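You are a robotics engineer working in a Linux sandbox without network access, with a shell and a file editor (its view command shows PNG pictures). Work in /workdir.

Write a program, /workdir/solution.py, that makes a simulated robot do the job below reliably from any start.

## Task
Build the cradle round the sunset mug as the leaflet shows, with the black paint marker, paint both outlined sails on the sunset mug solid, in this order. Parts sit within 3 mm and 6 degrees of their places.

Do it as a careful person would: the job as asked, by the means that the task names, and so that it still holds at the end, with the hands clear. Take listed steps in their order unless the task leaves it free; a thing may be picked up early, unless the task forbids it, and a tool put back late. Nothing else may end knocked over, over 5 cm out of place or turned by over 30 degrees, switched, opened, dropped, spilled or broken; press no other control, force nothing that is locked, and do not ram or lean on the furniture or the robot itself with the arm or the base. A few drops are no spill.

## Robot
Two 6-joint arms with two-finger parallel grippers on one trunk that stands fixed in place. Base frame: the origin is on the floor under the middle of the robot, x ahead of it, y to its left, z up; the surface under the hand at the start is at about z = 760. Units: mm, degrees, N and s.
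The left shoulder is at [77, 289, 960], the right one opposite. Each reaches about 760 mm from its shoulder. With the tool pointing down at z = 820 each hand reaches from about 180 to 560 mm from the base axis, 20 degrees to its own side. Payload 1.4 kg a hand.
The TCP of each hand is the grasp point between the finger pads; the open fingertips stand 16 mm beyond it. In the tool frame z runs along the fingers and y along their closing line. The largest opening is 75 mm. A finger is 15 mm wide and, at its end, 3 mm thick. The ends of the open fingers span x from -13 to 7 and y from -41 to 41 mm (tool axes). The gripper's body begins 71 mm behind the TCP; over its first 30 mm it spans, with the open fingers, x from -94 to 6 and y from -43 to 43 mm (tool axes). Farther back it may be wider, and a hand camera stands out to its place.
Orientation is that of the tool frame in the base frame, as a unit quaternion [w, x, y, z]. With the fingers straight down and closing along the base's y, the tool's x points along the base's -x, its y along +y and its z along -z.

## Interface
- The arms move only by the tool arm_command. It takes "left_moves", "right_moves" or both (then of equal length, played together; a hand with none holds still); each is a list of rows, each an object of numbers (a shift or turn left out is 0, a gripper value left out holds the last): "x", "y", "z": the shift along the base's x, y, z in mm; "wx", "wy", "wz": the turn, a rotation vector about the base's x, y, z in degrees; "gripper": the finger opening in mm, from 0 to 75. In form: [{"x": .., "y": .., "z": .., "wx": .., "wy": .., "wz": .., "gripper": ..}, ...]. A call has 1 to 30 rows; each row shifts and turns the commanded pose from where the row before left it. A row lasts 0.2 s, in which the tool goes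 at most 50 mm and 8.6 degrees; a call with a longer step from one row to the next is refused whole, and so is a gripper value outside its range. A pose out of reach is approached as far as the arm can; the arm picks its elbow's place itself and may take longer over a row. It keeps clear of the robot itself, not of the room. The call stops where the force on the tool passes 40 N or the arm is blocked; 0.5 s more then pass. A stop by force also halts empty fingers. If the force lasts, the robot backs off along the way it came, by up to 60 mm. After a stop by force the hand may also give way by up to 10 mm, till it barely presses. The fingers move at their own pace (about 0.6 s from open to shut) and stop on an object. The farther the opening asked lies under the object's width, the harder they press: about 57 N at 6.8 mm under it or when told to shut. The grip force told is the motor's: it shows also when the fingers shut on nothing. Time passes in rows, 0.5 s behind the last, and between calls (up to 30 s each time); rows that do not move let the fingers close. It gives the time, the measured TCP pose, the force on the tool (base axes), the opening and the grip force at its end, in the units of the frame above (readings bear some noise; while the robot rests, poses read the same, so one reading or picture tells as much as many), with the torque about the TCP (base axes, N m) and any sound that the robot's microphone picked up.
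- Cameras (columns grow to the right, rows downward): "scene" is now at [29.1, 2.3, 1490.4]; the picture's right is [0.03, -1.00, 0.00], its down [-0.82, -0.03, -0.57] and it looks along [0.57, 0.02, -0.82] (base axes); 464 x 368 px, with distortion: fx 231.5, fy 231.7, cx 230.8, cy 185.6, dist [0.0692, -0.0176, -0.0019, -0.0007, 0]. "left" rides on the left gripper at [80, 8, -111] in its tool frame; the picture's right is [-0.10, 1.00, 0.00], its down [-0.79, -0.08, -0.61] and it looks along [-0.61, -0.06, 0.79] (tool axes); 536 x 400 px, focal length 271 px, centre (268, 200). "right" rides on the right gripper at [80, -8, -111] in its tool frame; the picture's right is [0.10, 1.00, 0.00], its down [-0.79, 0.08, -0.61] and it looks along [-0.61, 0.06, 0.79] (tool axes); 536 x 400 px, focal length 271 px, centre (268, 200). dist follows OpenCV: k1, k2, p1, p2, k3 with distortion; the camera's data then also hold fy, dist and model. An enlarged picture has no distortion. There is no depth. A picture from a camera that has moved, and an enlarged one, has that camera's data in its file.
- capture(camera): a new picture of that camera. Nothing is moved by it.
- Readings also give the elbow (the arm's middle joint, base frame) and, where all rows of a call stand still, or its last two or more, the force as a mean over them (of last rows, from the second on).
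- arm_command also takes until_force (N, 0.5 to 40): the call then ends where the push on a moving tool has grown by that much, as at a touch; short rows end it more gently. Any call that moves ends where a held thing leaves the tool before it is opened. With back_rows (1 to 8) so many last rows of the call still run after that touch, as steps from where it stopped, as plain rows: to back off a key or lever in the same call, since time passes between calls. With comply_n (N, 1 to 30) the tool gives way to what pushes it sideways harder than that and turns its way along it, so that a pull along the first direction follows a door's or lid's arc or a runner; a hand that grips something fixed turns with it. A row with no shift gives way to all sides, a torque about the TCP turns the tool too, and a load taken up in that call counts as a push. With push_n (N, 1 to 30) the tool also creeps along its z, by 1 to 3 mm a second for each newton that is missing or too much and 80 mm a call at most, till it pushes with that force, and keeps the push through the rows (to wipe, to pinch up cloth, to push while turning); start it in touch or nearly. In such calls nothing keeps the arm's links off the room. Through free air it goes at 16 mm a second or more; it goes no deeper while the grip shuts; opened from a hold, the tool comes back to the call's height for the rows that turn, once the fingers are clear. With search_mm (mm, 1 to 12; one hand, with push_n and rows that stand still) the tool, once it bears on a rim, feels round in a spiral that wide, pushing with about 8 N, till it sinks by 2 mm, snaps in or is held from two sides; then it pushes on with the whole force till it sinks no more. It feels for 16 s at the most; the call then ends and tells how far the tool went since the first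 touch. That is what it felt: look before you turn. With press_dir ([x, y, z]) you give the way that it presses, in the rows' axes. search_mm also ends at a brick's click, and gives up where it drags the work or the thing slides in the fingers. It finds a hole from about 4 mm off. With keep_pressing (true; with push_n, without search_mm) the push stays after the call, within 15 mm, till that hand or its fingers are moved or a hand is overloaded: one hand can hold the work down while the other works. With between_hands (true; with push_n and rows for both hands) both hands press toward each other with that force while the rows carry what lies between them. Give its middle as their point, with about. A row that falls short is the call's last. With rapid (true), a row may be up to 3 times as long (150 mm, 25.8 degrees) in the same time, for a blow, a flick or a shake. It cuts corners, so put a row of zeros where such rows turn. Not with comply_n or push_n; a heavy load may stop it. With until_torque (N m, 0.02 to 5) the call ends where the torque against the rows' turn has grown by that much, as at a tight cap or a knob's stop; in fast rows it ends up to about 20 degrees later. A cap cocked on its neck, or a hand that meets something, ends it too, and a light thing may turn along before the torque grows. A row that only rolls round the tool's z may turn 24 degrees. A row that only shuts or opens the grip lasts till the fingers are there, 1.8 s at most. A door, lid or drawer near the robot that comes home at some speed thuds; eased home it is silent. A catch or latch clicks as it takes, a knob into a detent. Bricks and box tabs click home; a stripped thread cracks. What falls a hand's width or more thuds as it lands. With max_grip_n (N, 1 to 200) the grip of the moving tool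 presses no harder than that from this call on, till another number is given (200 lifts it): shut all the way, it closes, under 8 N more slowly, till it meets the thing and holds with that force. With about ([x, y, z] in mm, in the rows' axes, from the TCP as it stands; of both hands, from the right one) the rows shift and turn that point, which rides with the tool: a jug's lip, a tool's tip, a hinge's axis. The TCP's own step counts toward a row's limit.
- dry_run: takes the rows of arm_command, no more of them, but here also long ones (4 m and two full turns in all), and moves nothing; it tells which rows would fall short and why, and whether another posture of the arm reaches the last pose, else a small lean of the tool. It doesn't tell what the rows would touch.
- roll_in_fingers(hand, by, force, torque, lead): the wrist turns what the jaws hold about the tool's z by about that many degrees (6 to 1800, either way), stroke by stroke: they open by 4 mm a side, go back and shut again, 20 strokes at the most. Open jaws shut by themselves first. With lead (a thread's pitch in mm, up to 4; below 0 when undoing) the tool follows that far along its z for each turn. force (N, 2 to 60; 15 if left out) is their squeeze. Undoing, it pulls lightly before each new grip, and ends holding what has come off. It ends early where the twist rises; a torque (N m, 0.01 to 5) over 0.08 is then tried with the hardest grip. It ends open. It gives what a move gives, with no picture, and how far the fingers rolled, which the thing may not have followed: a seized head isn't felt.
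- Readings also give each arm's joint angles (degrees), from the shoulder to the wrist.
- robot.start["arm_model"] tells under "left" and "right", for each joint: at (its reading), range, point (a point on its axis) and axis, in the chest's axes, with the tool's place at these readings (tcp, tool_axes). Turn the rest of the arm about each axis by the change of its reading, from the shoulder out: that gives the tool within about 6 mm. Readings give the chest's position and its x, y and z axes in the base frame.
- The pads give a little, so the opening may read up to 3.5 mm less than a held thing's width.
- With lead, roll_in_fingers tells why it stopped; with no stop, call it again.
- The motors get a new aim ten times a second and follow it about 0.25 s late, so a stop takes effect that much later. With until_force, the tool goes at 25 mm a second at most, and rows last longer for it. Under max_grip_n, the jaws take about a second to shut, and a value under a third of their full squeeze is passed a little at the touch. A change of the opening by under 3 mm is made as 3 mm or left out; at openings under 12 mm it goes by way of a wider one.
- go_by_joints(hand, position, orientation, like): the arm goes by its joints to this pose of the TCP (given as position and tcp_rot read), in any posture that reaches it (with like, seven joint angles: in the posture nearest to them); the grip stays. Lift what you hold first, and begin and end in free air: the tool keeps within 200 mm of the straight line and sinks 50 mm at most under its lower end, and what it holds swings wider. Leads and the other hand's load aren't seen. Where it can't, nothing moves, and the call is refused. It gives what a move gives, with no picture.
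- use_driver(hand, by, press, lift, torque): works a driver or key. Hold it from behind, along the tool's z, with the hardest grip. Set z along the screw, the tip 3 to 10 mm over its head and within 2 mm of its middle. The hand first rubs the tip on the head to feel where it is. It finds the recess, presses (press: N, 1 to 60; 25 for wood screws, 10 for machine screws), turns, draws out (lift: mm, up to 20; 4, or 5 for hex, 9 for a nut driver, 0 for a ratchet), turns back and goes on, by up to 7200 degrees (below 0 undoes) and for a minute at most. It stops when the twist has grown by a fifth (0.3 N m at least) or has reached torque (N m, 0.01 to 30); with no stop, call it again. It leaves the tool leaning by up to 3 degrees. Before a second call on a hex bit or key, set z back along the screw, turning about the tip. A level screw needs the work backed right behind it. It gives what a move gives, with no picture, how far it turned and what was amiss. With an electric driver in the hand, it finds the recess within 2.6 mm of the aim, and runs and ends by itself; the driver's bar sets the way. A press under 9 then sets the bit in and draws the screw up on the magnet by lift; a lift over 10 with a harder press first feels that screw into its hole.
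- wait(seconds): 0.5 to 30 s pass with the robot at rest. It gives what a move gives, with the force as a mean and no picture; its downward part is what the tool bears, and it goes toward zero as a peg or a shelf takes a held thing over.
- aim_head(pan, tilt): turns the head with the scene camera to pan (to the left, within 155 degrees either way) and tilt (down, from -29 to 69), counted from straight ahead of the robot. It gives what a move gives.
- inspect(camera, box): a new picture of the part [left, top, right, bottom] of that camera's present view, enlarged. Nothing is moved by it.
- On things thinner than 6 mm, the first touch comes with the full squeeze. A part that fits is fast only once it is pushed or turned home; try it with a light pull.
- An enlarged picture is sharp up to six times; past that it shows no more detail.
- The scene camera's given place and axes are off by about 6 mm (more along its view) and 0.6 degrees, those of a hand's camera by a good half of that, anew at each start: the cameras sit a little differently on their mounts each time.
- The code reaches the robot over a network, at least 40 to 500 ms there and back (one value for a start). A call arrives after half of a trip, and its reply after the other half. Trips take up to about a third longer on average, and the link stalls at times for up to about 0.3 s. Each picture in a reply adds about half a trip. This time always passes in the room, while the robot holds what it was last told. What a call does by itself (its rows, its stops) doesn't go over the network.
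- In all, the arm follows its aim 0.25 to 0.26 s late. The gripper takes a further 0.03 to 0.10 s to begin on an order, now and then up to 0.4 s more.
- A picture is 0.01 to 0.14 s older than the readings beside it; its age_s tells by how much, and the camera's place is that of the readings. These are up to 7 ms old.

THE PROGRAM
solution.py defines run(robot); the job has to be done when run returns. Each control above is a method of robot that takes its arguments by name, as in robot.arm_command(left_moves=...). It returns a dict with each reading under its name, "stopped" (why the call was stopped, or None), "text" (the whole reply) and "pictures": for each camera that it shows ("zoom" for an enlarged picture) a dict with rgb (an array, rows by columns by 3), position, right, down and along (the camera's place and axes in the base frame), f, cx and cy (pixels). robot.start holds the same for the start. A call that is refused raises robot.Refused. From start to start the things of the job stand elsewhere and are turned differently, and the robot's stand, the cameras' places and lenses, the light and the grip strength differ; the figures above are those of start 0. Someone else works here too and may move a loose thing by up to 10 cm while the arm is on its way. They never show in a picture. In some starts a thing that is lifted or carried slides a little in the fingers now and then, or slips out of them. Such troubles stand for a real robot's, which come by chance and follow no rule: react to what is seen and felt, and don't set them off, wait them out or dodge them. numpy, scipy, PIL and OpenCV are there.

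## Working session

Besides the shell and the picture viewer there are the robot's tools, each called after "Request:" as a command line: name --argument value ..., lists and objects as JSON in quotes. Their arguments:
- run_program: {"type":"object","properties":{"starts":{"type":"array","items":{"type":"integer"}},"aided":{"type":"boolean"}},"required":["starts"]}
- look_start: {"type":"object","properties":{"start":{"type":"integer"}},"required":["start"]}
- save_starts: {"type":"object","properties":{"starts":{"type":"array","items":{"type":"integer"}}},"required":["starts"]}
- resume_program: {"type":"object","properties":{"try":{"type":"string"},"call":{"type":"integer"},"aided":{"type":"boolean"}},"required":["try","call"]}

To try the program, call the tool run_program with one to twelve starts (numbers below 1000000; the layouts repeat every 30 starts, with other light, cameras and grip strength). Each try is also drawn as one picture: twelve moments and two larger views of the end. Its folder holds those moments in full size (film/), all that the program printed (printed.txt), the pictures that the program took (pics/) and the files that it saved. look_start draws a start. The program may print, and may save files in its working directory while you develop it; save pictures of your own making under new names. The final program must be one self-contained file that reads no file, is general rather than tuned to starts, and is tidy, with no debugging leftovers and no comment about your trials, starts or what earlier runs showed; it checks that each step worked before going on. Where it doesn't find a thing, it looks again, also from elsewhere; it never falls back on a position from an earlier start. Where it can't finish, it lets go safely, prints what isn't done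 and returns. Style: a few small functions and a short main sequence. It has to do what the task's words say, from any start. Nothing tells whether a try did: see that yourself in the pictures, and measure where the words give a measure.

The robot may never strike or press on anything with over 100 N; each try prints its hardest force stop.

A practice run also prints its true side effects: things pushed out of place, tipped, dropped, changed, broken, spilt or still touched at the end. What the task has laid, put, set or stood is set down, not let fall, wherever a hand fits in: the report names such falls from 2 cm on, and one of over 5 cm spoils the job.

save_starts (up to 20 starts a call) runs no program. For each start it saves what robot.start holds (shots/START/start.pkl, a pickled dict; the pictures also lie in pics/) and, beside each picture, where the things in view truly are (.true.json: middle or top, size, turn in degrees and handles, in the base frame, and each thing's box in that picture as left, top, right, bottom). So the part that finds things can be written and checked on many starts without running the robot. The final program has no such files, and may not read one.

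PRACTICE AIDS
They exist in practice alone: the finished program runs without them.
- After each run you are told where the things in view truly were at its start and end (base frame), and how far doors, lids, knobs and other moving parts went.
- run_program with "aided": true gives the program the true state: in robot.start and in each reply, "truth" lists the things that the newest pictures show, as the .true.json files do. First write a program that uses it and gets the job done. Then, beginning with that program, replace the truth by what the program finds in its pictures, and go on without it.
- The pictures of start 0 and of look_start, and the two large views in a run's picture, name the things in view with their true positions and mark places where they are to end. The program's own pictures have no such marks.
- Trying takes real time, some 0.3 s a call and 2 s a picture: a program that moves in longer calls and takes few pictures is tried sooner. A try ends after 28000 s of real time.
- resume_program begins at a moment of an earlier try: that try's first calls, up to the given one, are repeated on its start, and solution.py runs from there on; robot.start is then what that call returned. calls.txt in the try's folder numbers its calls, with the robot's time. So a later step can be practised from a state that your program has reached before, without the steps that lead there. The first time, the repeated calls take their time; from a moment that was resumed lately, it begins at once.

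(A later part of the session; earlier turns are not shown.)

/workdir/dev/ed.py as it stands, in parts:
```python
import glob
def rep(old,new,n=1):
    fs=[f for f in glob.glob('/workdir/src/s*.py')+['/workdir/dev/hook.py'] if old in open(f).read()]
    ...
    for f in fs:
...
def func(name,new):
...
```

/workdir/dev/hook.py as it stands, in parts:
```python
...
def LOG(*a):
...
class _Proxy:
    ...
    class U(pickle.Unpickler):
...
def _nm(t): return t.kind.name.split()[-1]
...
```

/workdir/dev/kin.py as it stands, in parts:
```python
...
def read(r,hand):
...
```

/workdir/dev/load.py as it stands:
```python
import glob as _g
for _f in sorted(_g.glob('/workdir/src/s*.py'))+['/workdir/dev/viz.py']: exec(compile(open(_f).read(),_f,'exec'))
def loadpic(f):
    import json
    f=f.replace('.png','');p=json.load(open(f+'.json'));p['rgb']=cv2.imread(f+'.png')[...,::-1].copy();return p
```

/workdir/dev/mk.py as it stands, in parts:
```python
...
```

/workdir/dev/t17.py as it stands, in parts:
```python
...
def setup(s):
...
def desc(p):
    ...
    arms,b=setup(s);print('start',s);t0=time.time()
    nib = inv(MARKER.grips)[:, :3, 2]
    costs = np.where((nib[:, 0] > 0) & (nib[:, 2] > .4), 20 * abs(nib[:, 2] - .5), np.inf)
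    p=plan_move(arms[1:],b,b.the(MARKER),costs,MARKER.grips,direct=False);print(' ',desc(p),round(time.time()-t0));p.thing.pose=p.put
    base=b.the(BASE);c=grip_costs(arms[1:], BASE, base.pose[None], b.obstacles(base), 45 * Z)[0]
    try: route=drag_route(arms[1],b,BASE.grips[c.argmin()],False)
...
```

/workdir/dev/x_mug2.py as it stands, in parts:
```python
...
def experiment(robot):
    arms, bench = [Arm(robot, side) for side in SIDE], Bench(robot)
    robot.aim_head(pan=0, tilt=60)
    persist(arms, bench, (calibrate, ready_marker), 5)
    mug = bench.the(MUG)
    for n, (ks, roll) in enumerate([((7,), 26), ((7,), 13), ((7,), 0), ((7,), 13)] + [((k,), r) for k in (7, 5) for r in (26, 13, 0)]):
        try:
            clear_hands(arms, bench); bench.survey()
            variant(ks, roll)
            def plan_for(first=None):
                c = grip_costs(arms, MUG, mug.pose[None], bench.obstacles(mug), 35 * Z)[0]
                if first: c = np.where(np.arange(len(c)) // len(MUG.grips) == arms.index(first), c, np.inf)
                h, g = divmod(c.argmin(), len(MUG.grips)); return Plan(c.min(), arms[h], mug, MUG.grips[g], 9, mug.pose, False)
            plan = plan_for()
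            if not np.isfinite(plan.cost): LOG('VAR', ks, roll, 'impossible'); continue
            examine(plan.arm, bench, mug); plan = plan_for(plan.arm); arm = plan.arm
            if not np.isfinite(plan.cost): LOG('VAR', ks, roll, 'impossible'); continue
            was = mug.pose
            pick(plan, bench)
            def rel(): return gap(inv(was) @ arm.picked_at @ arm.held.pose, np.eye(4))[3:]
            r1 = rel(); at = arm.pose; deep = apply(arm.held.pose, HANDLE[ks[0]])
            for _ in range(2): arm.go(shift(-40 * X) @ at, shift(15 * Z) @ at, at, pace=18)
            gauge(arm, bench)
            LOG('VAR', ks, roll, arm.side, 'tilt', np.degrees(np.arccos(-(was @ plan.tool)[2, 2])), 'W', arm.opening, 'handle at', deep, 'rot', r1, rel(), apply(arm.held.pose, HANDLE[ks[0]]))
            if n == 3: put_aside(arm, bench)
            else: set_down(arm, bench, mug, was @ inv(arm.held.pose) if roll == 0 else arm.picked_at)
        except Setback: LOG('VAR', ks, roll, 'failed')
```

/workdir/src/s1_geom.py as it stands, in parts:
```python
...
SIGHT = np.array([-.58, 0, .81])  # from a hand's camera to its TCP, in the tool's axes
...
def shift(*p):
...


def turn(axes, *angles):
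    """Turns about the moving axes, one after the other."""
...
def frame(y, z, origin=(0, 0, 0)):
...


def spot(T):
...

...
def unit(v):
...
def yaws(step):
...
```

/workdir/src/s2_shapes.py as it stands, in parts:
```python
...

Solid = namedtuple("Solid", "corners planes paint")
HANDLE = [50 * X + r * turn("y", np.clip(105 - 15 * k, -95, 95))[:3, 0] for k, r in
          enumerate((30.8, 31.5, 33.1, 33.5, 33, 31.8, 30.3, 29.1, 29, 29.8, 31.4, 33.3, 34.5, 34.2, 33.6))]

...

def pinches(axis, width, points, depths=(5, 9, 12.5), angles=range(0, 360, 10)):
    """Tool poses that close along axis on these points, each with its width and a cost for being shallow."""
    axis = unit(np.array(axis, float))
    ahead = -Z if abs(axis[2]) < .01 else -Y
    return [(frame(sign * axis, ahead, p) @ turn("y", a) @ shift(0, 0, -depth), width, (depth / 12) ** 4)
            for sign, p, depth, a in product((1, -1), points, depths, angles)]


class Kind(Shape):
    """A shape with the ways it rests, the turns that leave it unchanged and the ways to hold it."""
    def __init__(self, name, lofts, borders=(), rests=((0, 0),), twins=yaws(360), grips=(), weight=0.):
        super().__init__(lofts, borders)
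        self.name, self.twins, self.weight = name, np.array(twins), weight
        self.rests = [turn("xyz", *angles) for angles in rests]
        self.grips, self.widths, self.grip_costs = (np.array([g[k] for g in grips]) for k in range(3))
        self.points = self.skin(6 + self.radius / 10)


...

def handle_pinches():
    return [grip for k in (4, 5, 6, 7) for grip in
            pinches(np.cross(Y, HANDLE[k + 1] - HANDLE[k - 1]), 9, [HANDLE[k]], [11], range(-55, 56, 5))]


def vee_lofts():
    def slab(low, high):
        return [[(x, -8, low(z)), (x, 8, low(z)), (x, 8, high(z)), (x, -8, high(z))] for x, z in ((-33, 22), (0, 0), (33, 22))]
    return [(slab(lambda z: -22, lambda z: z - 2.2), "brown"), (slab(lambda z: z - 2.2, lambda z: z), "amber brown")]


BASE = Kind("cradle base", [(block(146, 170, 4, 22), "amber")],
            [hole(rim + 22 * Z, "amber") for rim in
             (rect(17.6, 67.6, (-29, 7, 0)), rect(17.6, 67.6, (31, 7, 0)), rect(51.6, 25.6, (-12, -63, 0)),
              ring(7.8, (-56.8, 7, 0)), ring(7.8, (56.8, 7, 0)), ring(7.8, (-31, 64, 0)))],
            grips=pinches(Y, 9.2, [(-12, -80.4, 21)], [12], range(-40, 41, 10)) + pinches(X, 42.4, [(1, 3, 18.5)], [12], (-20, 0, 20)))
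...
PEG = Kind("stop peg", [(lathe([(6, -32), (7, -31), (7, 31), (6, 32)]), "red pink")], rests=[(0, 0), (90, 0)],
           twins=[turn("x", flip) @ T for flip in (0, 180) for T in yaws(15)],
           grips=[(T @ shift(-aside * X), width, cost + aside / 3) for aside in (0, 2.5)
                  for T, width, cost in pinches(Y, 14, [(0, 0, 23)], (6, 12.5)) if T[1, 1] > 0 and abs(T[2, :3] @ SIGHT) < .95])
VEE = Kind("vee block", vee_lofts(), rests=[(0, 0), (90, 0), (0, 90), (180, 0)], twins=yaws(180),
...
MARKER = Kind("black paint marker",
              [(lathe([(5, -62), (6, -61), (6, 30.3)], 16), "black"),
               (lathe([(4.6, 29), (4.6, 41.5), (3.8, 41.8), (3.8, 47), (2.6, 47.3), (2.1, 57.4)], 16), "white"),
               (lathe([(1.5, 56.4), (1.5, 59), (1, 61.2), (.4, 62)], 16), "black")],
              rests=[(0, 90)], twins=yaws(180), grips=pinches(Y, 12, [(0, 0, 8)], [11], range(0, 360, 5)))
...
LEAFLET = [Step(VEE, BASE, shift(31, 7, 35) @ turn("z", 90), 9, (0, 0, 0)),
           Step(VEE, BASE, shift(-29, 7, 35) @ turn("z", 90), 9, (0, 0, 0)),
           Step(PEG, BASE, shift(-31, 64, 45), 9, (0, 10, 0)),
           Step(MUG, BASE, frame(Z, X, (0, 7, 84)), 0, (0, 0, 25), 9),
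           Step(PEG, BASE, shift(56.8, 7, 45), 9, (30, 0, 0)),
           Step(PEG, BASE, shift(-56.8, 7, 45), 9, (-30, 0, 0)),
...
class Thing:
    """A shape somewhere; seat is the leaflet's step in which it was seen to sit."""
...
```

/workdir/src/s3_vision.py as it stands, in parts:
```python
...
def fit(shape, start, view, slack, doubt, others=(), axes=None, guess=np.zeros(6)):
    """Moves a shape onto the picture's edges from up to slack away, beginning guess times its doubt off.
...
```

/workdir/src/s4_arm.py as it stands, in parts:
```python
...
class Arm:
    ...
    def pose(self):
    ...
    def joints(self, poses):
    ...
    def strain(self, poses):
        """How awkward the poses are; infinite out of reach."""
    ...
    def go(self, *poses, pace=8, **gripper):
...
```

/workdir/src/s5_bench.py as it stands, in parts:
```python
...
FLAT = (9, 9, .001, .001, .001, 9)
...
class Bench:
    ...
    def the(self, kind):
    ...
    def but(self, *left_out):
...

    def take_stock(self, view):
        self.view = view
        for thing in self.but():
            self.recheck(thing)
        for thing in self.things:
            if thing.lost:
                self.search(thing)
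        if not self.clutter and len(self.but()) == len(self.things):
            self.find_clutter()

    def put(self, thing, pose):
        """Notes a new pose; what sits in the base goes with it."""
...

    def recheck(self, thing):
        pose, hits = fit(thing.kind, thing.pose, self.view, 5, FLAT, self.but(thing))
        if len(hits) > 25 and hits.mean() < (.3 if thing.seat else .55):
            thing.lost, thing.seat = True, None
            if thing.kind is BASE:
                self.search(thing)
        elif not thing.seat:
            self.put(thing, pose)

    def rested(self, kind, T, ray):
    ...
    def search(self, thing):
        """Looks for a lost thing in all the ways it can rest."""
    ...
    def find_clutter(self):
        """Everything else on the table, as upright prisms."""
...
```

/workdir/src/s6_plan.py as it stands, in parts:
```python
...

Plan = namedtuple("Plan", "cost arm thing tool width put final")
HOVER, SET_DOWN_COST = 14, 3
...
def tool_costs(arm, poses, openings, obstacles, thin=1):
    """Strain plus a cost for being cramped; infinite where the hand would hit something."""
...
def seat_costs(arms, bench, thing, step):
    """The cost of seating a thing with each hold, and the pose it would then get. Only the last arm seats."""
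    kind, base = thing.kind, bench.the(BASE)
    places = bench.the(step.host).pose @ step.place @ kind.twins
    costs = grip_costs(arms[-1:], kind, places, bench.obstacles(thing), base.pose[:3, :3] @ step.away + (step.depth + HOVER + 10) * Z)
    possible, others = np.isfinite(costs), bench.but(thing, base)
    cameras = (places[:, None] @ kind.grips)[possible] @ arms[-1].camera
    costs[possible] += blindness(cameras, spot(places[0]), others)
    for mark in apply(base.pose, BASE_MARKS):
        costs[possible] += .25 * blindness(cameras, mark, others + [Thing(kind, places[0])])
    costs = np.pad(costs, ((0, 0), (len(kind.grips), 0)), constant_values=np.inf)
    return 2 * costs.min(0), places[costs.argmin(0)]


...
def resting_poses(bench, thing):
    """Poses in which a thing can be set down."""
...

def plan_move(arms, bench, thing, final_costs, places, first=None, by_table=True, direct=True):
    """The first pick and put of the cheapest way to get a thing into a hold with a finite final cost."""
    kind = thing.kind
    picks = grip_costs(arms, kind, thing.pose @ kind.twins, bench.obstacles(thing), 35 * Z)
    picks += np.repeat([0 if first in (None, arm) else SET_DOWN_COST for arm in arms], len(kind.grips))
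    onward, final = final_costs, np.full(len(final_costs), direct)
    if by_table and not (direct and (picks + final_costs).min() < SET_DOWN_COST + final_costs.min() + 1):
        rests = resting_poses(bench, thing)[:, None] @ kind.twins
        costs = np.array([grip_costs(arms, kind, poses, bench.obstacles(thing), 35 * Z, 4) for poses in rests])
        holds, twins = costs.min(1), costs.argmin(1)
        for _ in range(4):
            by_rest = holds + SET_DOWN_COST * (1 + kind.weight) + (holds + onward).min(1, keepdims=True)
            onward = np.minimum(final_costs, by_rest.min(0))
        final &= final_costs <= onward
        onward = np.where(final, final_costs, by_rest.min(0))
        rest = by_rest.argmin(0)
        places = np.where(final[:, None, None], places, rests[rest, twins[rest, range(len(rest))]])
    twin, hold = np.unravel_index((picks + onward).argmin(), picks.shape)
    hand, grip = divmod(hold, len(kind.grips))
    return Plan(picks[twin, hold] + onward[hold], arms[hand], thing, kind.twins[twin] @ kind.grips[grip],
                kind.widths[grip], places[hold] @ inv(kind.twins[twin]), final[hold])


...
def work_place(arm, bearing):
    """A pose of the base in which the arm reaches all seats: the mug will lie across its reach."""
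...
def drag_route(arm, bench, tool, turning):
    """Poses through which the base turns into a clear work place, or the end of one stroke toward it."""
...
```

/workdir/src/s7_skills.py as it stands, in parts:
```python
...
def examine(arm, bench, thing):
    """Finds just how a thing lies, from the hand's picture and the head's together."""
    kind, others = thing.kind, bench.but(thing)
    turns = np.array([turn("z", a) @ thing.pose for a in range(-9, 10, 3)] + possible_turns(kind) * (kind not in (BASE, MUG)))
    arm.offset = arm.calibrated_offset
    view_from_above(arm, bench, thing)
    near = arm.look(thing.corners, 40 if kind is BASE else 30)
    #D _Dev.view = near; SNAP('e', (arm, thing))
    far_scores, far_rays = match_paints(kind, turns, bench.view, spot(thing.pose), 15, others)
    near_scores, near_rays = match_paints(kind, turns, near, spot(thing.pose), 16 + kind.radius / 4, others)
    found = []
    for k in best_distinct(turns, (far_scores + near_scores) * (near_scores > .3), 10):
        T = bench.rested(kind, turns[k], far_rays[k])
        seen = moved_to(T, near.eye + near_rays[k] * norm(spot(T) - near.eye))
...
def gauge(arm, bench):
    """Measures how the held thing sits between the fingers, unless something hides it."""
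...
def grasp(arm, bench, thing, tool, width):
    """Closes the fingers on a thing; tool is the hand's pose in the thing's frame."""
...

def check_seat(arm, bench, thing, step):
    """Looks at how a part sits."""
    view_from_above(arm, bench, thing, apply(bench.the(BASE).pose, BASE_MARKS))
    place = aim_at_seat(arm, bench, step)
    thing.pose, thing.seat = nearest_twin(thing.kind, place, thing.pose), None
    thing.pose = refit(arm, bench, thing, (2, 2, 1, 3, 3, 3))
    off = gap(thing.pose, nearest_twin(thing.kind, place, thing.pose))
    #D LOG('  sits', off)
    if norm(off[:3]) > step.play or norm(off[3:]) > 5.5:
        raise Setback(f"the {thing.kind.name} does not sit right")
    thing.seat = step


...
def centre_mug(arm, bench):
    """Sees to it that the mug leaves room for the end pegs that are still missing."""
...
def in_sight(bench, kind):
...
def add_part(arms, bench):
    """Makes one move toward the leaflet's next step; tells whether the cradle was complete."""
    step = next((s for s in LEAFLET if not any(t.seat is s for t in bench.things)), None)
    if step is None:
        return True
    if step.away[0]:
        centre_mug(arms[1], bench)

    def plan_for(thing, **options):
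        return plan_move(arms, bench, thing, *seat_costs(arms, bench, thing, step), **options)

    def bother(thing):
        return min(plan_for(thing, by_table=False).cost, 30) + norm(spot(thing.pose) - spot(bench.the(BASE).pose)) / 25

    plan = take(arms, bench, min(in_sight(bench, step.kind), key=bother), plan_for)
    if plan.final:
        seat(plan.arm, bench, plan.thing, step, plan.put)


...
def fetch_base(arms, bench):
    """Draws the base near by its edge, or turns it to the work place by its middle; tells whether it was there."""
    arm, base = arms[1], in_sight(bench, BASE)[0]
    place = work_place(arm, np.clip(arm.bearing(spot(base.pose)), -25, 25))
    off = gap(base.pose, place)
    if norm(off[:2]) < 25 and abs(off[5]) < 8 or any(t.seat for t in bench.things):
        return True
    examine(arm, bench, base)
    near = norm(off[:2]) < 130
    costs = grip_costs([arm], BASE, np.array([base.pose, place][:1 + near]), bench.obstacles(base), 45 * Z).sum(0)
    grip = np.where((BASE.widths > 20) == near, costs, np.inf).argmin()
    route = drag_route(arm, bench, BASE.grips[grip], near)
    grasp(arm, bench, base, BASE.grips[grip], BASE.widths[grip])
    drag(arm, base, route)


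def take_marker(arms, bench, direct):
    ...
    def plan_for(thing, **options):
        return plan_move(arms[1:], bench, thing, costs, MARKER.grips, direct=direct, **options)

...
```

```bash
cd /workdir/dev
python3 - <<'E'
from ed import *
func('pinches','''
def pinches(axis, width, points, depths=(5, 9, 12.5), angles=range(0, 360, 10)):
    """Grips that close along axis on these points; the shallower they are, the more they cost."""
    axis = unit(np.array(axis, float))
    ahead = -Z if abs(axis[2]) < .01 else -Y
    tools = [(frame(sign * axis, ahead, p) @ turn("y", a) @ shift(0, 0, -depth), depth)
             for sign, p, depth, a in product((1, -1), points, depths, angles)]
    return [Grip(T, T, width, (depth / 12) ** 4) for T, depth in tools]
''')
rep('''Solid = namedtuple("Solid", "corners planes paint")
''','''Solid = namedtuple("Solid", "corners planes paint")
Grip = namedtuple("Grip", "pick hold width cost")  # the tool in a thing's frame, before and after lifting it
''')
rep('''self.grips, self.widths, self.grip_costs = (np.array([g[k] for g in grips]) for k in range(3))''','''self.grips = Grip(*(np.array([g[k] for g in grips]) for k in range(4)))''')
func('handle_pinches','''
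def handle_pinches():
    """Upright fingers get deepest on the sloping handle; it turns into line with them as it is lifted."""
    def rolled(tool, k, roll):
        return shift(HANDLE[k]) @ turn("z", roll) @ shift(-HANDLE[k]) @ tool
    return [Grip(rolled(g.pick, k, roll), rolled(g.hold, k, -3) @ shift(-3 * Z), 9, shallow + 3 * (7 - k) ** 2 + (a / 22) ** 4)
            for k, (roll, shallow), a in product((4, 5, 6, 7), ((0, 20), (13, 2), (21, 0)), range(-49, 50, 7))
            for g in pinches(np.cross(Y, HANDLE[k + 1] - HANDLE[k - 1]), 9, [HANDLE[k]], [10.5], [a])]


def peg_pinches():
    """Grips near the upper end, but none in which the hand's camera sees the peg end on."""
    return [Grip(g.pick @ shift(-aside * X), g.hold @ shift(-aside * X), 14, g.cost + aside / 3) for aside in (0, 2.5)
            for g in pinches(Y, 14, [(0, 0, 23)], (6, 12.5)) if g.hold[1, 1] > 0 and abs(g.hold[2, :3] @ SIGHT) < .95]
''')
rep('''for T in yaws(15)],
           grips=[(T @ shift(-aside * X), width, cost + aside / 3) for aside in (0, 2.5)
                  for T, width, cost in pinches(Y, 14, [(0, 0, 23)], (6, 12.5)) if T[1, 1] > 0 and abs(T[2, :3] @ SIGHT) < .95])''','''for T in yaws(15)], grips=peg_pinches())''')
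rep('''"cost arm thing tool width put final"''','''"cost arm thing grip put final"''')
func('grip_costs','''
def grip_costs(arms, kind, tools, obstacles, way_out=35 * Z, thin=1):
    """For each row of tool poses, one for each grip of a kind: their costs with the first arm, then with the next."""
    return np.hstack([tool_costs(arm, tools, kind.grips.width + 12, obstacles, thin) + kind.grips.cost / 2 +
                      arm.strain(shift(way_out) @ tools) / 9 for arm in arms])
''')
rep('''    costs = grip_costs(arms[-1:], kind, places, bench.obstacles(thing), base.pose[:3, :3] @ step.away + (step.depth + HOVER + 10) * Z)
    possible, others = np.isfinite(costs), bench.but(thing, base)
    cameras = (places[:, None] @ kind.grips)[possible] @ arms[-1].camera
''','''    tools = places[:, None] @ kind.grips.hold
    costs = grip_costs(arms[-1:], kind, tools, bench.obstacles(thing), base.pose[:3, :3] @ step.away + (step.depth + HOVER + 10) * Z)
    possible, others = np.isfinite(costs), bench.but(thing, base)
    cameras = tools[possible] @ arms[-1].camera
''')
rep('''((0, 0), (len(kind.grips), 0))''','''((0, 0), (costs.shape[1], 0))''')
func('plan_move','''
def plan_move(arms, bench, thing, final_costs, places, first=None, by_table=True, direct=True):
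    """The first pick and put of the cheapest way to get a thing into a hold with a finite final cost."""
    kind, grips, obstacles = thing.kind, thing.kind.grips, bench.obstacles(thing)
    picks = grip_costs(arms, kind, (thing.pose @ kind.twins)[:, None] @ grips.pick, obstacles)
    picks += np.repeat([0 if first in (None, arm) else SET_DOWN_COST for arm in arms], len(grips.pick))
    onward, final = final_costs, np.full(len(final_costs), direct)
    if by_table and not (direct and (picks + final_costs).min() < SET_DOWN_COST + final_costs.min() + 1):
        rests = resting_poses(bench, thing)[:, None] @ kind.twins
        puts, repicks = (np.array([grip_costs(arms, kind, poses[:, None] @ tools, obstacles, thin=4) for poses in rests])
                         for tools in (grips.hold, grips.pick))
        for _ in range(4):
            by_rest = puts.min(1) + SET_DOWN_COST + (repicks.min(1) + onward).min(1, keepdims=True)
            onward = np.minimum(final_costs, by_rest.min(0))
        final &= final_costs <= onward
        onward, rest = np.where(final, final_costs, by_rest.min(0)), by_rest.argmin(0)
        places = np.where(final[:, None, None], places, rests[rest, puts.argmin(1)[rest, range(len(rest))]])
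    twin, hold = np.unravel_index((picks + onward).argmin(), picks.shape)
    hand, k = divmod(hold, len(grips.pick))
    grip = Grip(kind.twins[twin] @ grips.pick[k], kind.twins[twin] @ grips.hold[k], grips.width[k], grips.cost[k])
    return Plan(picks[twin, hold] + onward[hold], arms[hand], thing, grip, places[hold] @ inv(kind.twins[twin]), final[hold])
''')
func('pick','''
def pick(arm, bench, thing, grip):
    grasp(arm, bench, thing, grip.pick, grip.width)
    felt = inv(arm.pose) @ thing.pose @ grip.pick
    arm.held, thing.lost, thing.seat = Thing(thing.kind, shift(spot(felt) * (1, 0, 1)) @ inv(grip.hold)), True, None
    arm.picked_at = arm.pose
    arm.go(shift(32 * Z) @ arm.pose, pace=4)
    gauge(arm, bench)
''')
rep('''    pick(plan, bench)
    if not plan.final''','''    pick(arm, bench, thing, plan.grip)
    if not plan.final''')
rep('''    costs = grip_costs([arm], BASE, np.array([base.pose, place][:1 + near]), bench.obstacles(base), 45 * Z).sum(0)
    grip = np.where((BASE.widths > 20) == near, costs, np.inf).argmin()
    route = drag_route(arm, bench, BASE.grips[grip], near)
    grasp(arm, bench, base, BASE.grips[grip], BASE.widths[grip])
''','''    tools = np.array([base.pose, place][:1 + near])[:, None] @ BASE.grips.pick
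    k = np.where((BASE.grips.width > 20) == near, grip_costs([arm], BASE, tools, bench.obstacles(base), 45 * Z).sum(0), np.inf).argmin()
    route = drag_route(arm, bench, BASE.grips.pick[k], near)
    grasp(arm, bench, base, BASE.grips.pick[k], BASE.grips.width[k])
''')
rep('''inv(MARKER.grips)''','''inv(MARKER.grips.hold)''')
rep('''costs, MARKER.grips, direct''','''costs, MARKER.grips.hold, direct''')
rep('''    pick(arm, bench, thing, plan.grip)
''','''    #D LOG('PICK', _nm(thing), arm.side, 'cost', plan.cost, 'w', plan.grip.width, 'gc', plan.grip.cost, 'final', plan.final, spot(thing.pose), 'tilt', np.degrees(np.arccos(-(thing.pose @ plan.grip.pick)[2, 2])), 'at', spot(plan.grip.pick).round(), 'q', arm.joints(thing.pose @ plan.grip.pick).round(), 'put', spot(plan.put))
    pick(arm, bench, thing, plan.grip)
''')
import re
s=open('hook.py').read();s=re.sub(r"_wrap\(None, 'pick'.*\n",'',s);open('hook.py','w').write(s)
E
cat t17.py; ls cache; cat t13.py
```

```text
exec(open('load.py').read())
import sys
class R: pass
def setup(s):
    r=R();r.start=pickle.load(open(f'../shots/{s}/start.pkl','rb'))
    arms=[Arm(r,side) for side in SIDE];b=Bench(None)
    P,C=pickle.load(open(f'cache/bench{s}.pkl','rb'))
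    for t,p in zip(b.things,P): t.pose,t.lost=p,False
    for c in C:
        lo=c[c[:,2]<TABLE+1];lo=lo[ConvexHull(lo[:,:2]).vertices]
        b.clutter.append(Thing(Shape([([lo,lo+(c[:,2].max()-TABLE)*Z],'any')]),np.eye(4)))
    return arms,b
def desc(p):
    T=p.thing.pose@p.tool;U=p.put@p.tool
    return f"{p.thing.kind.name[:8]:8} {p.arm.side[0]} c={p.cost:.1f} w={p.width} fin={int(p.final)} pick {spot(T).round()} tilt {np.degrees(np.arccos(-T[2,2])):.0f} q6 {p.arm.joints(T)[5]:.0f} -> {spot(U).round()} tilt {np.degrees(np.arccos(-U[2,2])):.0f} q6 {p.arm.joints(U)[5]:.0f}"
if __name__=='__main__':
  for s in map(int,sys.argv[1:]):
    arms,b=setup(s);print('start',s);t0=time.time()
    nib = inv(MARKER.grips)[:, :3, 2]
    costs = np.where((nib[:, 0] > 0) & (nib[:, 2] > .4), 20 * abs(nib[:, 2] - .5), np.inf)
    p=plan_move(arms[1:],b,b.the(MARKER),costs,MARKER.grips,direct=False);print(' ',desc(p),round(time.time()-t0));p.thing.pose=p.put
    base=b.the(BASE);c=grip_costs(arms[1:], BASE, base.pose[None], b.obstacles(base), 45 * Z)[0]
    try: route=drag_route(arms[1],b,BASE.grips[c.argmin()],False)
    except Setback as e: print(e,c.min());continue
    print('  drag',c.min().round(1),[gap(T,np.eye(4))[[0,1,5]].round() for T in route],round(time.time()-t0));base.pose=work_place(arms[1],0)
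    for step in LEAFLET:
        for k in range(4):
            t0=time.time()
            plans=[plan_move(arms,b,t,*seat_costs(arms,b,t,step),by_table=False) for t in in_sight(b,step.kind)]
            t=min(plans,key=lambda p:p.cost).thing;p=plan_move(arms,b,t,*seat_costs(arms,b,t,step));print(' ',desc(p),round(time.time()-t0))
            if not np.isfinite(p.cost): p.thing.pose=b.the(step.host).pose@step.place;p.thing.seat=step;break
            p.thing.pose=p.put
            if p.final: p.thing.seat=step;break
bench0.pkl
bench1.pkl
bench2.pkl
bench20.pkl
bench23.pkl
bench29.pkl
bench3.pkl
bench4.pkl
bench5.pkl
bench6.pkl
bench7.pkl
bench9.pkl
exec(open('load.py').read())
import sys
ims=[];out={}
for s in map(int,sys.argv[1:]):
    L=pickle.load(open(f'../runs/018_start{s}/log.pkl','rb'));t0=time.time()
    b=Bench(None);v=table_map([picture_view(p) for c,p,r in L[1:7]]);t1=time.time()
    b.take_stock(v)
    print(s,round(time.time()-t1,1),len(b.clutter),np.array([fit(t.kind,t.pose,v,5,FLAT,b.but(t))[1].mean() for t in b.things]))
    pickle.dump(([t.pose for t in b.things],[t.kind.solids[0].corners for t in b.clutter]),open(f'/tmp/bench{s}.pkl','wb'))
    ims.append(draw(b.view,b.things+b.clutter)[60:540,100:1100])
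sheet(ims,3,scale=.6)
```

```bash
cd /workdir/dev && python3 - <<'E'
s=open('t17.py').read()
s=s[:s.index("def desc")]+'''def desc(p):
    T=p.thing.pose@p.grip.pick;U=p.put@p.grip.hold
    return f"{p.thing.kind.name[:8]:8} {p.arm.side[0]} c={p.cost:.1f} gc={p.grip.cost:.1f} w={p.grip.width} at {spot(p.grip.pick).round()} fin={int(p.final)} pick {spot(T).round()} tilt {np.degrees(np.arccos(-T[2,2])):.0f} -> {spot(U).round()} tilt {np.degrees(np.arccos(-U[2,2])):.0f} q6 {p.arm.joints(U)[5]:.0f}".replace('. ',' ').replace('.]',']')
if __name__=='__main__':
  only=[int(c) for c in sys.argv[1]]
  for s in map(int,sys.argv[2:]):
    arms,b=setup(s)
    b.the(MARKER).pose=shift(330,-510,766)@turn('y',90);b.the(BASE).pose=work_place(arms[1],0)
    for i,step in enumerate(LEAFLET):
        if i not in only:
            t=min(in_sight(b,step.kind),key=lambda t:t.pose[1,3]);t.pose=b.the(step.host).pose@step.place;t.seat=step;continue
        for k in range(4):
            t0=time.time()
            plans=[plan_move(arms,b,t,*seat_costs(arms,b,t,step),by_table=False) for t in in_sight(b,step.kind)]
            t=min(plans,key=lambda p:p.cost).thing;p=plan_move(arms,b,t,*seat_costs(arms,b,t,step));print(s,desc(p),round(time.time()-t0))
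            if not np.isfinite(p.cost): p.thing.pose=b.the(step.host).pose@step.place;p.thing.seat=step;break
            p.thing.pose=p.put
            if p.final: p.thing.seat=step;break
'''
open('t17.py','w').write(s)
E
python3 t17.py 3 0 1 2 3 4 5 6 7 9 20 23 29
```

```text
0 sunset m r c=6.0 gc=0.8 w=9 at [76  9 -4] fin=1 pick [ 579 -119  776] tilt 23 -> [ 303 -305  857] tilt 21 q6 -91 0
1 sunset m r c=15.7 gc=6.4 w=9 at [76  8 -6] fin=1 pick [ 640 -131  775] tilt 36 -> [ 303 -308  855] tilt 35 q6 -104 0
2 sunset m r c=20.3 gc=9.4 w=9 at [ 76   8 -14] fin=0 pick [609 -28 775] tilt 35 -> [285 226 776] tilt 42 q6 -96 0
2 sunset m r c=6.2 gc=2.0 w=9 at [77 10 -1] fin=1 pick [274 236 776] tilt 15 -> [ 303 -302  857] tilt 8 q6 79 0
3 sunset m l c=12.7 gc=4.6 w=9 at [77  9 -5] fin=0 pick [577  -4 775] tilt 32 -> [323  70 776] tilt 41 q6 -8 0
3 sunset m r c=2.9 gc=0.2 w=9 at [75  9  3] fin=1 pick [328  61 776] tilt 14 -> [ 303 -297  857] tilt 14 q6 -65 0
4 sunset m l c=26.5 gc=18.3 w=9 at [ 77   7 -15] fin=0 pick [623  -6 774] tilt 43 -> [367  52 775] tilt 47 q6 9 0
4 sunset m r c=2.2 gc=0.0 w=9 at [75 10 -1] fin=1 pick [372  37 777] tilt 9 -> [ 303 -302  857] tilt 8 q6 79 0
5 sunset m l c=27.0 gc=18.3 w=9 at [ 77   7 -15] fin=0 pick [656  38 773] tilt 43 -> [427 -28 775] tilt 47 q6 2 1
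5 sunset m r c=2.5 gc=0.0 w=9 at [75 10 -1] fin=1 pick [432 -43 777] tilt 9 -> [ 303 -302  857] tilt 8 q6 79 0
6 sunset m r c=8.8 gc=2.6 w=9 at [76  9 -5] fin=1 pick [ 596 -109  776] tilt 30 -> [ 303 -306  856] tilt 28 q6 -97 0
7 sunset m l c=12.8 gc=4.6 w=9 at [77  9 -5] fin=0 pick [621  41 775] tilt 32 -> [363  70 776] tilt 41 q6 -5 0
7 sunset m r c=2.5 gc=0.0 w=9 at [75 10 -1] fin=1 pick [365  63 777] tilt 9 -> [ 303 -302  857] tilt 8 q6 79 0
9 sunset m r c=9.4 gc=2.6 w=9 at [76  9 -5] fin=1 pick [574 -52 775] tilt 29 -> [ 303 -306  856] tilt 28 q6 -97 0
20 sunset m r c=8.9 gc=2.6 w=9 at [76  9 -5] fin=1 pick [ 624 -174  775] tilt 29 -> [ 303 -306  856] tilt 28 q6 -97 0
23 sunset m r c=6.3 gc=0.8 w=9 at [76  9 -4] fin=1 pick [569 -76 776] tilt 22 -> [ 303 -305  857] tilt 21 q6 -91 0
29 sunset m l c=11.7 gc=4.6 w=9 at [77  9 -5] fin=0 pick [575  -8 775] tilt 32 -> [394 -56 776] tilt 41 q6 15 0
29 sunset m r c=1.9 gc=0.0 w=9 at [75 10 -1] fin=1 pick [392 -63 777] tilt 9 -> [ 303 -302  857] tilt 8 q6 79 0
```

```bash
cd /workdir/dev && python3 - <<'E'
from ed import *
func('Bench.take_stock','''
    def take_stock(self, view):
        self.view = view
        for thing in sorted(self.things, key=lambda t: not t.lost):
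            if thing.lost or not self.recheck(thing):
                thing.lost, thing.seat = True, None
                self.search(thing)
        if not self.clutter and len(self.but()) == len(self.things):
            self.find_clutter()
''')
func('Bench.recheck','''
    def recheck(self, thing):
        """Whether a thing still lies about where it did; less is asked of the cradle, where one part hides another."""
        pose, hits = fit(thing.kind, thing.pose, self.view, 5, FLAT, self.but(thing))
        if hits.mean() > .55 and not thing.seat:
            self.put(thing, pose)
        built = thing.seat or thing.kind is BASE and any(t.seat for t in self.things)
        return len(hits) <= 25 or hits.mean() > (.3 if built else .55)
''')
rep('''    if step.away[0]:
        centre_mug(arms[1], bench)
''','''    for thing in in_sight(bench, step.kind):
        if norm(spot(thing.pose) - spot(bench.the(step.host).pose @ step.place)) < 2 * step.play:
            with suppress(Setback):
                return check_seat(arms[1], bench, thing, step)
    if step.away[0]:
        centre_mug(arms[1], bench)
''')
rep('''    """Looks at how a part sits."""
''','''    """Looks at how a part sits."""
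    arm.offset = arm.calibrated_offset
''')
rep('''        arm.offset = arm.calibrated_offset
        check_seat(''','''        check_seat(''')
E
python3 t13.py 0 3 9 23 && python3 mk.py snaps=1 setbacks=8 until=2000
```

```text
0 9.7 18 [0.86 0.73 0.49 0.97 1.   0.97 0.78 0.75 0.98 0.89 0.93]
3 10.0 18 [0.94 0.64 0.55 1.   1.   1.   0.78 0.79 0.63 0.94 0.92]
9 10.2 13 [0.83 0.6  0.53 1.   1.   1.   0.74 0.76 0.97 0.71 0.97]
23 10.9 14 [0.91 0.7  0.54 1.   1.   1.   0.8  0.78 0.99 0.97 0.97]
```

Request:
run_program --starts '[0,2,5,7]'

```text
start 0: the program ran to its end; ended at 957 s after 425 calls; force stops 0; side effects: none; picture: runs/030_start0/film.png
truly, at the start (base frame, mm): vee block middle [410.0, 102.0, 792.0], turned -88.0 degrees; vee block middle [462.0, 103.0, 792.0], turned -88.0 degrees; stop peg middle [438.0, 25.0, 802.0], turned -88.0 degrees; stop peg middle [439.0, -19.0, 802.0], turned -88.0 degrees; stop peg middle [440.0, -63.0, 802.0], turned -88.0 degrees; hand rest middle [393.0, 14.0, 803.0], turned -161.0 degrees; cork pad middle [368.0, 264.0, 772.0], turned -18.0 degrees; sunset mug middle [590.0, -165.0, 792.0], turned -83.0 degrees; black paint marker middle [454.0, -217.0, 766.0], turned 144.0 degrees; small ware board middle [436.0, 85.0, 770.0], turned -88.0 degrees; wheel head middle [615.0, 150.0, 816.0], turned to -0.0 degrees (shut 0.0, open 360.0); banding wheel middle [615.0, 150.0, 780.0], turned -90.0 degrees; cradle base middle [575.0, -355.0, 771.0], turned -90.0 degrees
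truly, at the end (base frame, mm): vee block middle [405.0, -264.0, 795.0], turned 179.0 degrees; vee block middle [404.0, -325.0, 795.0], turned 179.0 degrees; stop peg middle [438.0, 25.0, 802.0], turned -88.0 degrees; stop peg middle [405.0, -239.0, 805.0], turned 60.0 degrees; stop peg middle [346.0, -325.0, 805.0], turned -119.0 degrees; hand rest middle [400.0, 16.0, 803.0], turned -159.0 degrees; cork pad middle [368.0, 264.0, 772.0], turned -18.0 degrees; sunset mug middle [384.0, -299.0, 849.0], turned -1.0 degrees; black paint marker middle [333.0, -500.0, 766.0], turned -30.0 degrees; cradle base middle [411.0, -295.0, 771.0], turned -1.0 degrees; small ware board middle [436.0, 85.0, 770.0], turned -88.0 degrees; hair dryer middle [553.0, 405.0, 789.0], turned -152.0 degrees; cap of the grey marker middle [670.0, -507.0, 770.0], turned -50.0 degrees
truly, parts that move: wheel head turns from 0 (shut) to 360 (open) degrees: -0 at the start, -0 to -0 on the way, -0 at the end; hair dryer switch slides from 0 (shut) to 16 (open) mm: -0 at the start, -0 to -0 on the way, -0 at the end; nib of the black marker slides from 0 (shut) to 3 (open) mm: -0 at the start, -0 to -0 on the way, -0 at the end
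Trying again: the fingers missed the vee block
Trying again: the vee block is not where it was
Trying again: the vee block is not where it was
Trying again: the vee block is not seen where it should be
Trying again: the vee block is not where it was
Trying again: the vee block is not where it was
Trying again: the vee block is not where it was
Trying again: the vee block is not where it was
ABORT setbacks ('the vee block is not where it was',)
clock 956.4 calls 425

start 2: the program ran to its end; ended at 970 s after 450 calls; force stops 0; side effects: none; picture: runs/030_start2/film.png
truly, at the start (base frame, mm): vee block middle [468.0, 191.0, 792.0], turned -92.0 degrees; vee block middle [520.0, 189.0, 792.0], turned -92.0 degrees; stop peg middle [492.0, 112.0, 802.0], turned -92.0 degrees; stop peg middle [490.0, 68.0, 802.0], turned -92.0 degrees; stop peg middle [489.0, 24.0, 802.0], turned -92.0 degrees; hand rest middle [496.0, 267.0, 803.0], turned -92.0 degrees; cork pad middle [568.0, 87.0, 773.0], turned -28.0 degrees; sunset mug middle [640.0, -65.0, 792.0], turned -83.0 degrees; black paint marker middle [504.0, -156.0, 766.0], turned 165.0 degrees; hair dryer middle [603.0, 505.0, 789.0], turned -152.0 degrees; cradle base middle [625.0, -255.0, 771.0], turned -90.0 degrees; small ware board middle [493.0, 172.0, 770.0], turned -92.0 degrees
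truly, at the end (base frame, mm): vee block middle [412.0, -264.0, 795.0], turned 177.0 degrees; vee block middle [409.0, -325.0, 795.0], turned -3.0 degrees; stop peg middle [492.0, 112.0, 802.0], turned -92.0 degrees; stop peg middle [490.0, 68.0, 802.0], turned -92.0 degrees; stop peg middle [352.0, -323.0, 805.0], turned -79.0 degrees; hand rest middle [496.0, 267.0, 803.0], turned -92.0 degrees; cork pad middle [568.0, 87.0, 773.0], turned -28.0 degrees; sunset mug middle [389.0, -297.0, 844.0], turned -3.0 degrees; black paint marker middle [345.0, -510.0, 766.0], turned -30.0 degrees; cradle base middle [417.0, -296.0, 771.0], turned -3.0 degrees; test tile middle [530.0, -590.0, 763.0], turned -82.0 degrees; cap of the black marker middle [644.0, -443.0, 766.0], turned -43.0 degrees; sponge middle [510.0, -750.0, 776.0]; small ware board middle [493.0, 172.0, 770.0], turned -92.0 degrees
truly, parts that move: wheel head turns from 0 (shut) to 360 (open) degrees: -0 at the start, -0 to -0 on the way, -0 at the end; nib of the black marker slides from 0 (shut) to 3 (open) mm: -0 at the start, -0 to -0 on the way, -0 at the end; hair dryer switch slides from 0 (shut) to 16 (open) mm: -0 at the start, -0 to -0 on the way, -0 at the end
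Trying again: the vee block is not where it was
Trying again: the vee block is not where it was
Trying again: the vee block is not where it was
Trying again: the vee block is not where it was
Trying again: the vee block is not where it was
Trying again: the vee block is not where it was
Trying again: the vee block is not where it was
Trying again: the vee block is not where it was
ABORT setbacks ('the vee block is not where it was',)
clock 969.7 calls 450

start 5: the program ran to its end; ended at 1826 s after 709 calls; force stops 0; side effects: cradle rest is still touched; picture: runs/030_start5/film.png
truly, at the start (base frame, mm): vee block middle [505.0, 255.0, 792.0], turned -95.0 degrees; vee block middle [557.0, 250.0, 792.0], turned -95.0 degrees; stop peg middle [524.0, 175.0, 802.0], turned -95.0 degrees; stop peg middle [521.0, 131.0, 802.0], turned -95.0 degrees; stop peg middle [517.0, 87.0, 802.0], turned -95.0 degrees; hand rest middle [623.0, 153.0, 772.0], turned -153.0 degrees; cork pad middle [493.0, 427.0, 772.0], turned 86.0 degrees; sunset mug middle [690.0, -15.0, 792.0], turned -83.0 degrees; black paint marker middle [568.0, -133.0, 766.0], turned 146.0 degrees; small ware board middle [530.0, 235.0, 770.0], turned -95.0 degrees
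truly, at the end (base frame, mm): vee block middle [398.0, -271.0, 795.0], turned -3.0 degrees; vee block middle [395.0, -330.0, 795.0], turned -3.0 degrees; stop peg middle [393.0, -358.0, 805.0], turned -11.0 degrees; stop peg middle [399.0, -245.0, 805.0], turned 171.0 degrees; stop peg middle [338.0, -330.0, 805.0], turned -73.0 degrees; hand rest middle [340.0, -5.0, 815.0], turned 60.0 degrees; cork pad middle [493.0, 428.0, 772.0], turned 86.0 degrees; sunset mug middle [375.0, -300.0, 844.0], turned -3.0 degrees; black paint marker middle [358.0, -530.0, 766.0], turned -30.0 degrees; small ware board middle [528.0, 236.0, 770.0], turned -96.0 degrees; cradle base middle [403.0, -302.0, 771.0], turned -3.0 degrees; sponge middle [560.0, -700.0, 776.0]; test tile middle [580.0, -540.0, 763.0], turned -82.0 degrees
truly, parts that move: nib of the black marker slides from 0 (shut) to 3 (open) mm: -0 at the start, -0 to -0 on the way, -0 at the end; wheel head turns from 0 (shut) to 360 (open) degrees: -0 at the start, -0 to -0 on the way, -0 at the end; hair dryer switch slides from 0 (shut) to 16 (open) mm: -0 at the start, -0 to -0 on the way, -0 at the end
Trying again: the cradle base is not seen where it should be
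Trying again: no way to take hold of the hand rest
Trying again: the hand rest is not seen where it should be
Trying again: no way to take hold of the hand rest
Trying again: no way to take hold of the hand rest
Trying again: the hand rest is not seen where it should be
ABORT setbacks ('the hand rest is not seen where it should be',)
clock 1825.0 calls 709

start 7: the program ran to its end; ended at 1582 s after 720 calls; force stops 0; side effects: none; picture: runs/030_start7/film.png
truly, at the start (base frame, mm): vee block middle [476.0, 230.0, 792.0], turned -87.0 degrees; vee block middle [528.0, 233.0, 792.0], turned -87.0 degrees; stop peg middle [506.0, 154.0, 802.0], turned -87.0 degrees; stop peg middle [508.0, 110.0, 802.0], turned -87.0 degrees; stop peg middle [511.0, 66.0, 802.0], turned -87.0 degrees; hand rest middle [426.0, 386.0, 799.0], turned -92.0 degrees; cork pad middle [509.0, 418.0, 773.0], turned -95.0 degrees; sunset mug middle [640.0, -15.0, 792.0], turned -83.0 degrees; black paint marker middle [476.0, -72.0, 766.0], turned 151.0 degrees; small ware board middle [503.0, 213.0, 770.0], turned -87.0 degrees; wheel head middle [665.0, 300.0, 816.0], turned to -0.0 degrees (shut 0.0, open 360.0)
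truly, at the end (base frame, mm): vee block middle [390.0, -225.0, 795.0], turned -174.0 degrees; vee block middle [396.0, -285.0, 795.0], turned 6.0 degrees; stop peg middle [400.0, -313.0, 805.0], turned -165.0 degrees; stop peg middle [388.0, -199.0, 805.0], turned 22.0 degrees; stop peg middle [340.0, -292.0, 805.0], turned -103.0 degrees; hand rest middle [464.0, -260.0, 806.0], turned -174.0 degrees; cork pad middle [464.0, -260.0, 842.0], turned 6.0 degrees; sunset mug middle [372.0, -257.0, 844.0], turned 6.0 degrees; black paint marker middle [331.0, -525.0, 766.0], turned -30.0 degrees; sponge middle [510.0, -700.0, 776.0]; test tile middle [530.0, -540.0, 763.0], turned -82.0 degrees; cradle base middle [401.0, -255.0, 771.0], turned 6.0 degrees; cap of the black marker middle [544.0, -385.0, 766.0], turned -57.0 degrees; hair dryer middle [603.0, 555.0, 789.0], turned -152.0 degrees
truly, parts that move: wheel head turns from 0 (shut) to 360 (open) degrees: -0 at the start, -0 to -0 on the way, -0 at the end; hair dryer switch slides from 0 (shut) to 16 (open) mm: -0 at the start, -0 to -0 on the way, -0 at the end; nib of the black marker slides from 0 (shut) to 3 (open) mm: -0 at the start, -0 to -0 on the way, -0 at the end
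Trying again: the stop peg does not sit right
clock 1579.2 calls 720
```

```bash
cd /workdir/dev; for s in 0 2 5; do echo == $s; ./c 030_start$s 0 999 "PICK|SETBACK|SEATED|STOPPED|SOUND|TEXT|lost: \['" 150 | uniq -f1; done
```

```text
== 0
20 PICK marker right 5.06 w 12 gc 0.7 False [453.6 -218.4 766.8] tilt 13.50 at [-11 0 5]
113 PICK block right 2.01 w 66 gc 0.0 True [408.5 99.9 792.4] tilt 19.43 at [-0 -2 14]
138 SEATED block
148 PICK block left 3.67 w 66 gc 0.0 False [461.1 100.9 792.1] tilt 9.19 at [0 1 14]
179 PICK block right 0.47 w 66 gc 0.0 True [289.6 -17.5 782.4] tilt 0.91 at [0 0 14]
199 SEATED block
209 PICK peg right 0.41 w 14 gc 0.0 True [438.6 -66.7 802 ] tilt 9.70 at [-1 1 29]
229 SEATED peg
239 PICK mug right 6.11 w 9 gc 0.8 True [591.2 -190.1 801.9] tilt 22.89 at [76 9 -4]
269 SEATED mug
285 PICK peg right 8.46 w 14 gc 0.9 True [437.4 -22.3 802.1] tilt 10.60 at [-3 -2 28]
307 SEATED peg
317 PICK block left 21.63 w 16 gc 0.0 False [392.6 12.2 803.7] tilt 59.39 at [-24 0 8]
327 !! fingers missed the vee block
339 !! vee block is not where it was
360 PICK block right 27.46 w 16 gc 0.0 False [369.2 -236.3 811.5] tilt 19.43 at [20 0 -1]
365 !! vee block is not seen where it should be
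377 !! vee block is not where it was
== 2
20 PICK marker right 4.90 w 12 gc 0.7 False [493.9 -164.5 766.5] tilt 4.41 at [-11 0 7]
117 PICK block left 3.62 w 16 gc 0.0 False [457 179.9 793 ] tilt 3.05 at [-21 0 9]
144 PICK block right 0.44 w 66 gc 0.0 True [308.7 3.3 782.6] tilt 1.46 at [0 0 14]
172 SEATED block
183 !! vee block is not where it was
219 PICK block left 3.70 w 16 gc 0.0 False [508.4 177.6 793.5] tilt 7.36 at [22 0 9]
246 PICK block right 0.50 w 66 gc 0.0 True [308.2 2.9 782.7] tilt 1.62 at [0 0 14]
275 SEATED block
286 PICK peg right 2.89 w 14 gc 0.0 True [477.6 12.8 802.2] tilt 27.21 at [2 3 28]
309 SEATED peg
319 PICK mug left 16.68 w 9 gc 8.4 False [631.2 -97.2 801.1] tilt 37.59 at [78 8 -6]
348 PICK mug right 2.09 w 9 gc 0.0 True [313.1 1.3 801.1] tilt 8.82 at [75 10 -1]
378 SEATED mug
390 !! vee block is not where it was
== 5
22 PICK marker right 6.03 w 12 gc 0.7 False [558.4 -125.9 766.2] tilt 25.33 at [-10 0 3]
156 PICK block left 3.62 w 16 gc 0.0 False [494.9 252.8 792.4] tilt 1.03 at [21 0 9]
184 PICK block right 0.44 w 66 gc 0.0 True [330 8 782.3] tilt 0.84 at [0 0 14]
207 SEATED block
218 PICK block left 3.82 w 66 gc 0.0 False [545.7 248.5 792.5] tilt 10.07 at [0 -1 14]
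242 PICK block right 0.39 w 66 gc 0.0 True [332.9 9.9 782.2] tilt 0.74 at [0 0 14]
264 SEATED block
275 PICK peg right 4.51 w 14 gc 0.0 True [505.5 88.3 802.1] tilt 40.33 at [-3 -2 28]
302 SEATED peg
312 PICK mug left 45.45 w 9 gc 36.2 False [678.1 -31.7 801 ] tilt 45.75 at [79 8 -15]
339 PICK mug right 2.64 w 9 gc 0.0 True [377.1 -76.7 801.3] tilt 8.87 at [75 10 -1]
369 SEATED mug
389 !! cradle base is not seen where it should be
408 PICK peg left 11.65 w 14 gc 0.0 False [514.3 134.5 802.3] tilt 7.81 at [0 1 29]
437 PICK peg right 8.33 w 14 gc 0.9 True [326.9 3.3 792.1] tilt 8.67 at [-2 2 28]
462 SEATED peg
478 PICK peg left 10.76 w 14 gc 0.0 False [518.5 177.9 802.2] tilt 8.07 at [1 -1 29]
507 PICK peg right 7.46 w 14 gc 0.9 True [328.1 4.4 792 ] tilt 9.03 at [2 3 28]
534 SEATED peg
544 PICK rest left 14.49 w 50 gc 0.0 False [609.2 152.2 773 ] tilt 29.82 at [-4 0 -18]
579 SETBACK no way to take hold of the hand rest
590 PICK rest left 10.32 w 50 gc 0.0 False [340.8 10.6 773 ] tilt 38.45 at [-4 0 24]
605 !! hand rest is not seen where it should be
630 SETBACK no way to take hold of the hand rest
656 PICK rest left 10.32 w 50 gc 0.0 False [341.8 9.1 773 ] tilt 38.46 at [-4 0 24]
672 !! hand rest is not seen where it should be
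693 PICK rest left 10.32 w 50 gc 0.0 False [345 7.5 772.9] tilt 38.45 at [-4 0 24]
709 !! hand rest is not seen where it should be
```

```bash
cd /workdir/dev && ./c 030_start5 540 632 . 150 | grep -v miss; ./v 4 .7 30/5:544,555,560,579,590,600,605,389 30/2:183,219 30/7:720
```

```text
542 survey lost: [] base [398.8 -296.9 86.5]
544 examined rest [1.1 0.8 -4.6 0.4 -9.8 -1.5] off [-20.8 -2.6 7.1] zero [-0.2 0.1 0.3 -1.7 2 -0.3]
544 PICK rest left 14.49 w 50 gc 0.0 False [609.2 152.2 773 ] tilt 29.82 at [-4 0 -18]
547 refit rest 0.98 365 [2.3 2.7 2.3 0.3 0 0.3]
552 grasped 49.00 [1.2 -1.1 1.3 -0.1 -0.3 -0 ]
554 refit rest 0.99 298 [-0.9 0.2 -1.4 0.1 0.4 0 ]
558 refit rest 0.86 293 [0 0.4 0.3 0.4 -0 -0 ]
572 survey lost: [] base [398.9 -296.9 86.6]
575 examined rest [-0.3 0.2 0.9 -1.5 -2.3 179.8] off [-15.4 0.3 5.2] zero [-0.2 0.1 0.3 -1.7 2 -0.3]
579 examined rest [0 -0.1 -0.2 -1.2 -3.8 179.9] off [-11.4 -3.1 -2.6] zero [-0.5 -0.2 -0.8 0.3 0.9 1.2]
579 SETBACK no way to take hold of the hand rest
587 survey lost: [] base [398.9 -296.9 86.5]
590 examined rest [-0 0.1 0.2 0.6 -1.2 -0.6] off [-15.6 -0.1 5.2] zero [-0.2 0.1 0.3 -1.7 2 -0.3]
590 PICK rest left 10.32 w 50 gc 0.0 False [340.8 10.6 773 ] tilt 38.45 at [-4 0 24]
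593 refit rest 0.67 543 [-1.5 -4 -0.2 -1.2 1 0.1]
599 grasped 49.00 [1.6 -2.9 2.4 -0.9 -0.1 0.1]
601 refit rest 0.53 490 [0.5 0.5 0.4 0.6 -0.5 0.5]
605 !! hand rest is not seen where it should be
605 refit rest 0.39 469 [0.1 -0.3 0.3 -0.8 -0.2 0.3]
606 !! hand rest is not seen where it should be
606 refit rest 0.38 468 [0.1 -0.3 0.3 -0.8 -0.2 0.3]
623 survey lost: [] base [398.9 -296.9 86.5]
626 examined rest [-0.4 0.2 1 -1.8 -2.2 179.8] off [-15.6 0.3 5.6] zero [-0.2 0.1 0.3 -1.7 2 -0.3]
630 examined rest [0 -0.1 -0.3 -1.6 -3.6 179.8] off [-11.8 -2.9 -2.6] zero [-0.5 -0.2 -0.8 0.3 0.9 1.2]
630 SETBACK no way to take hold of the hand rest
```

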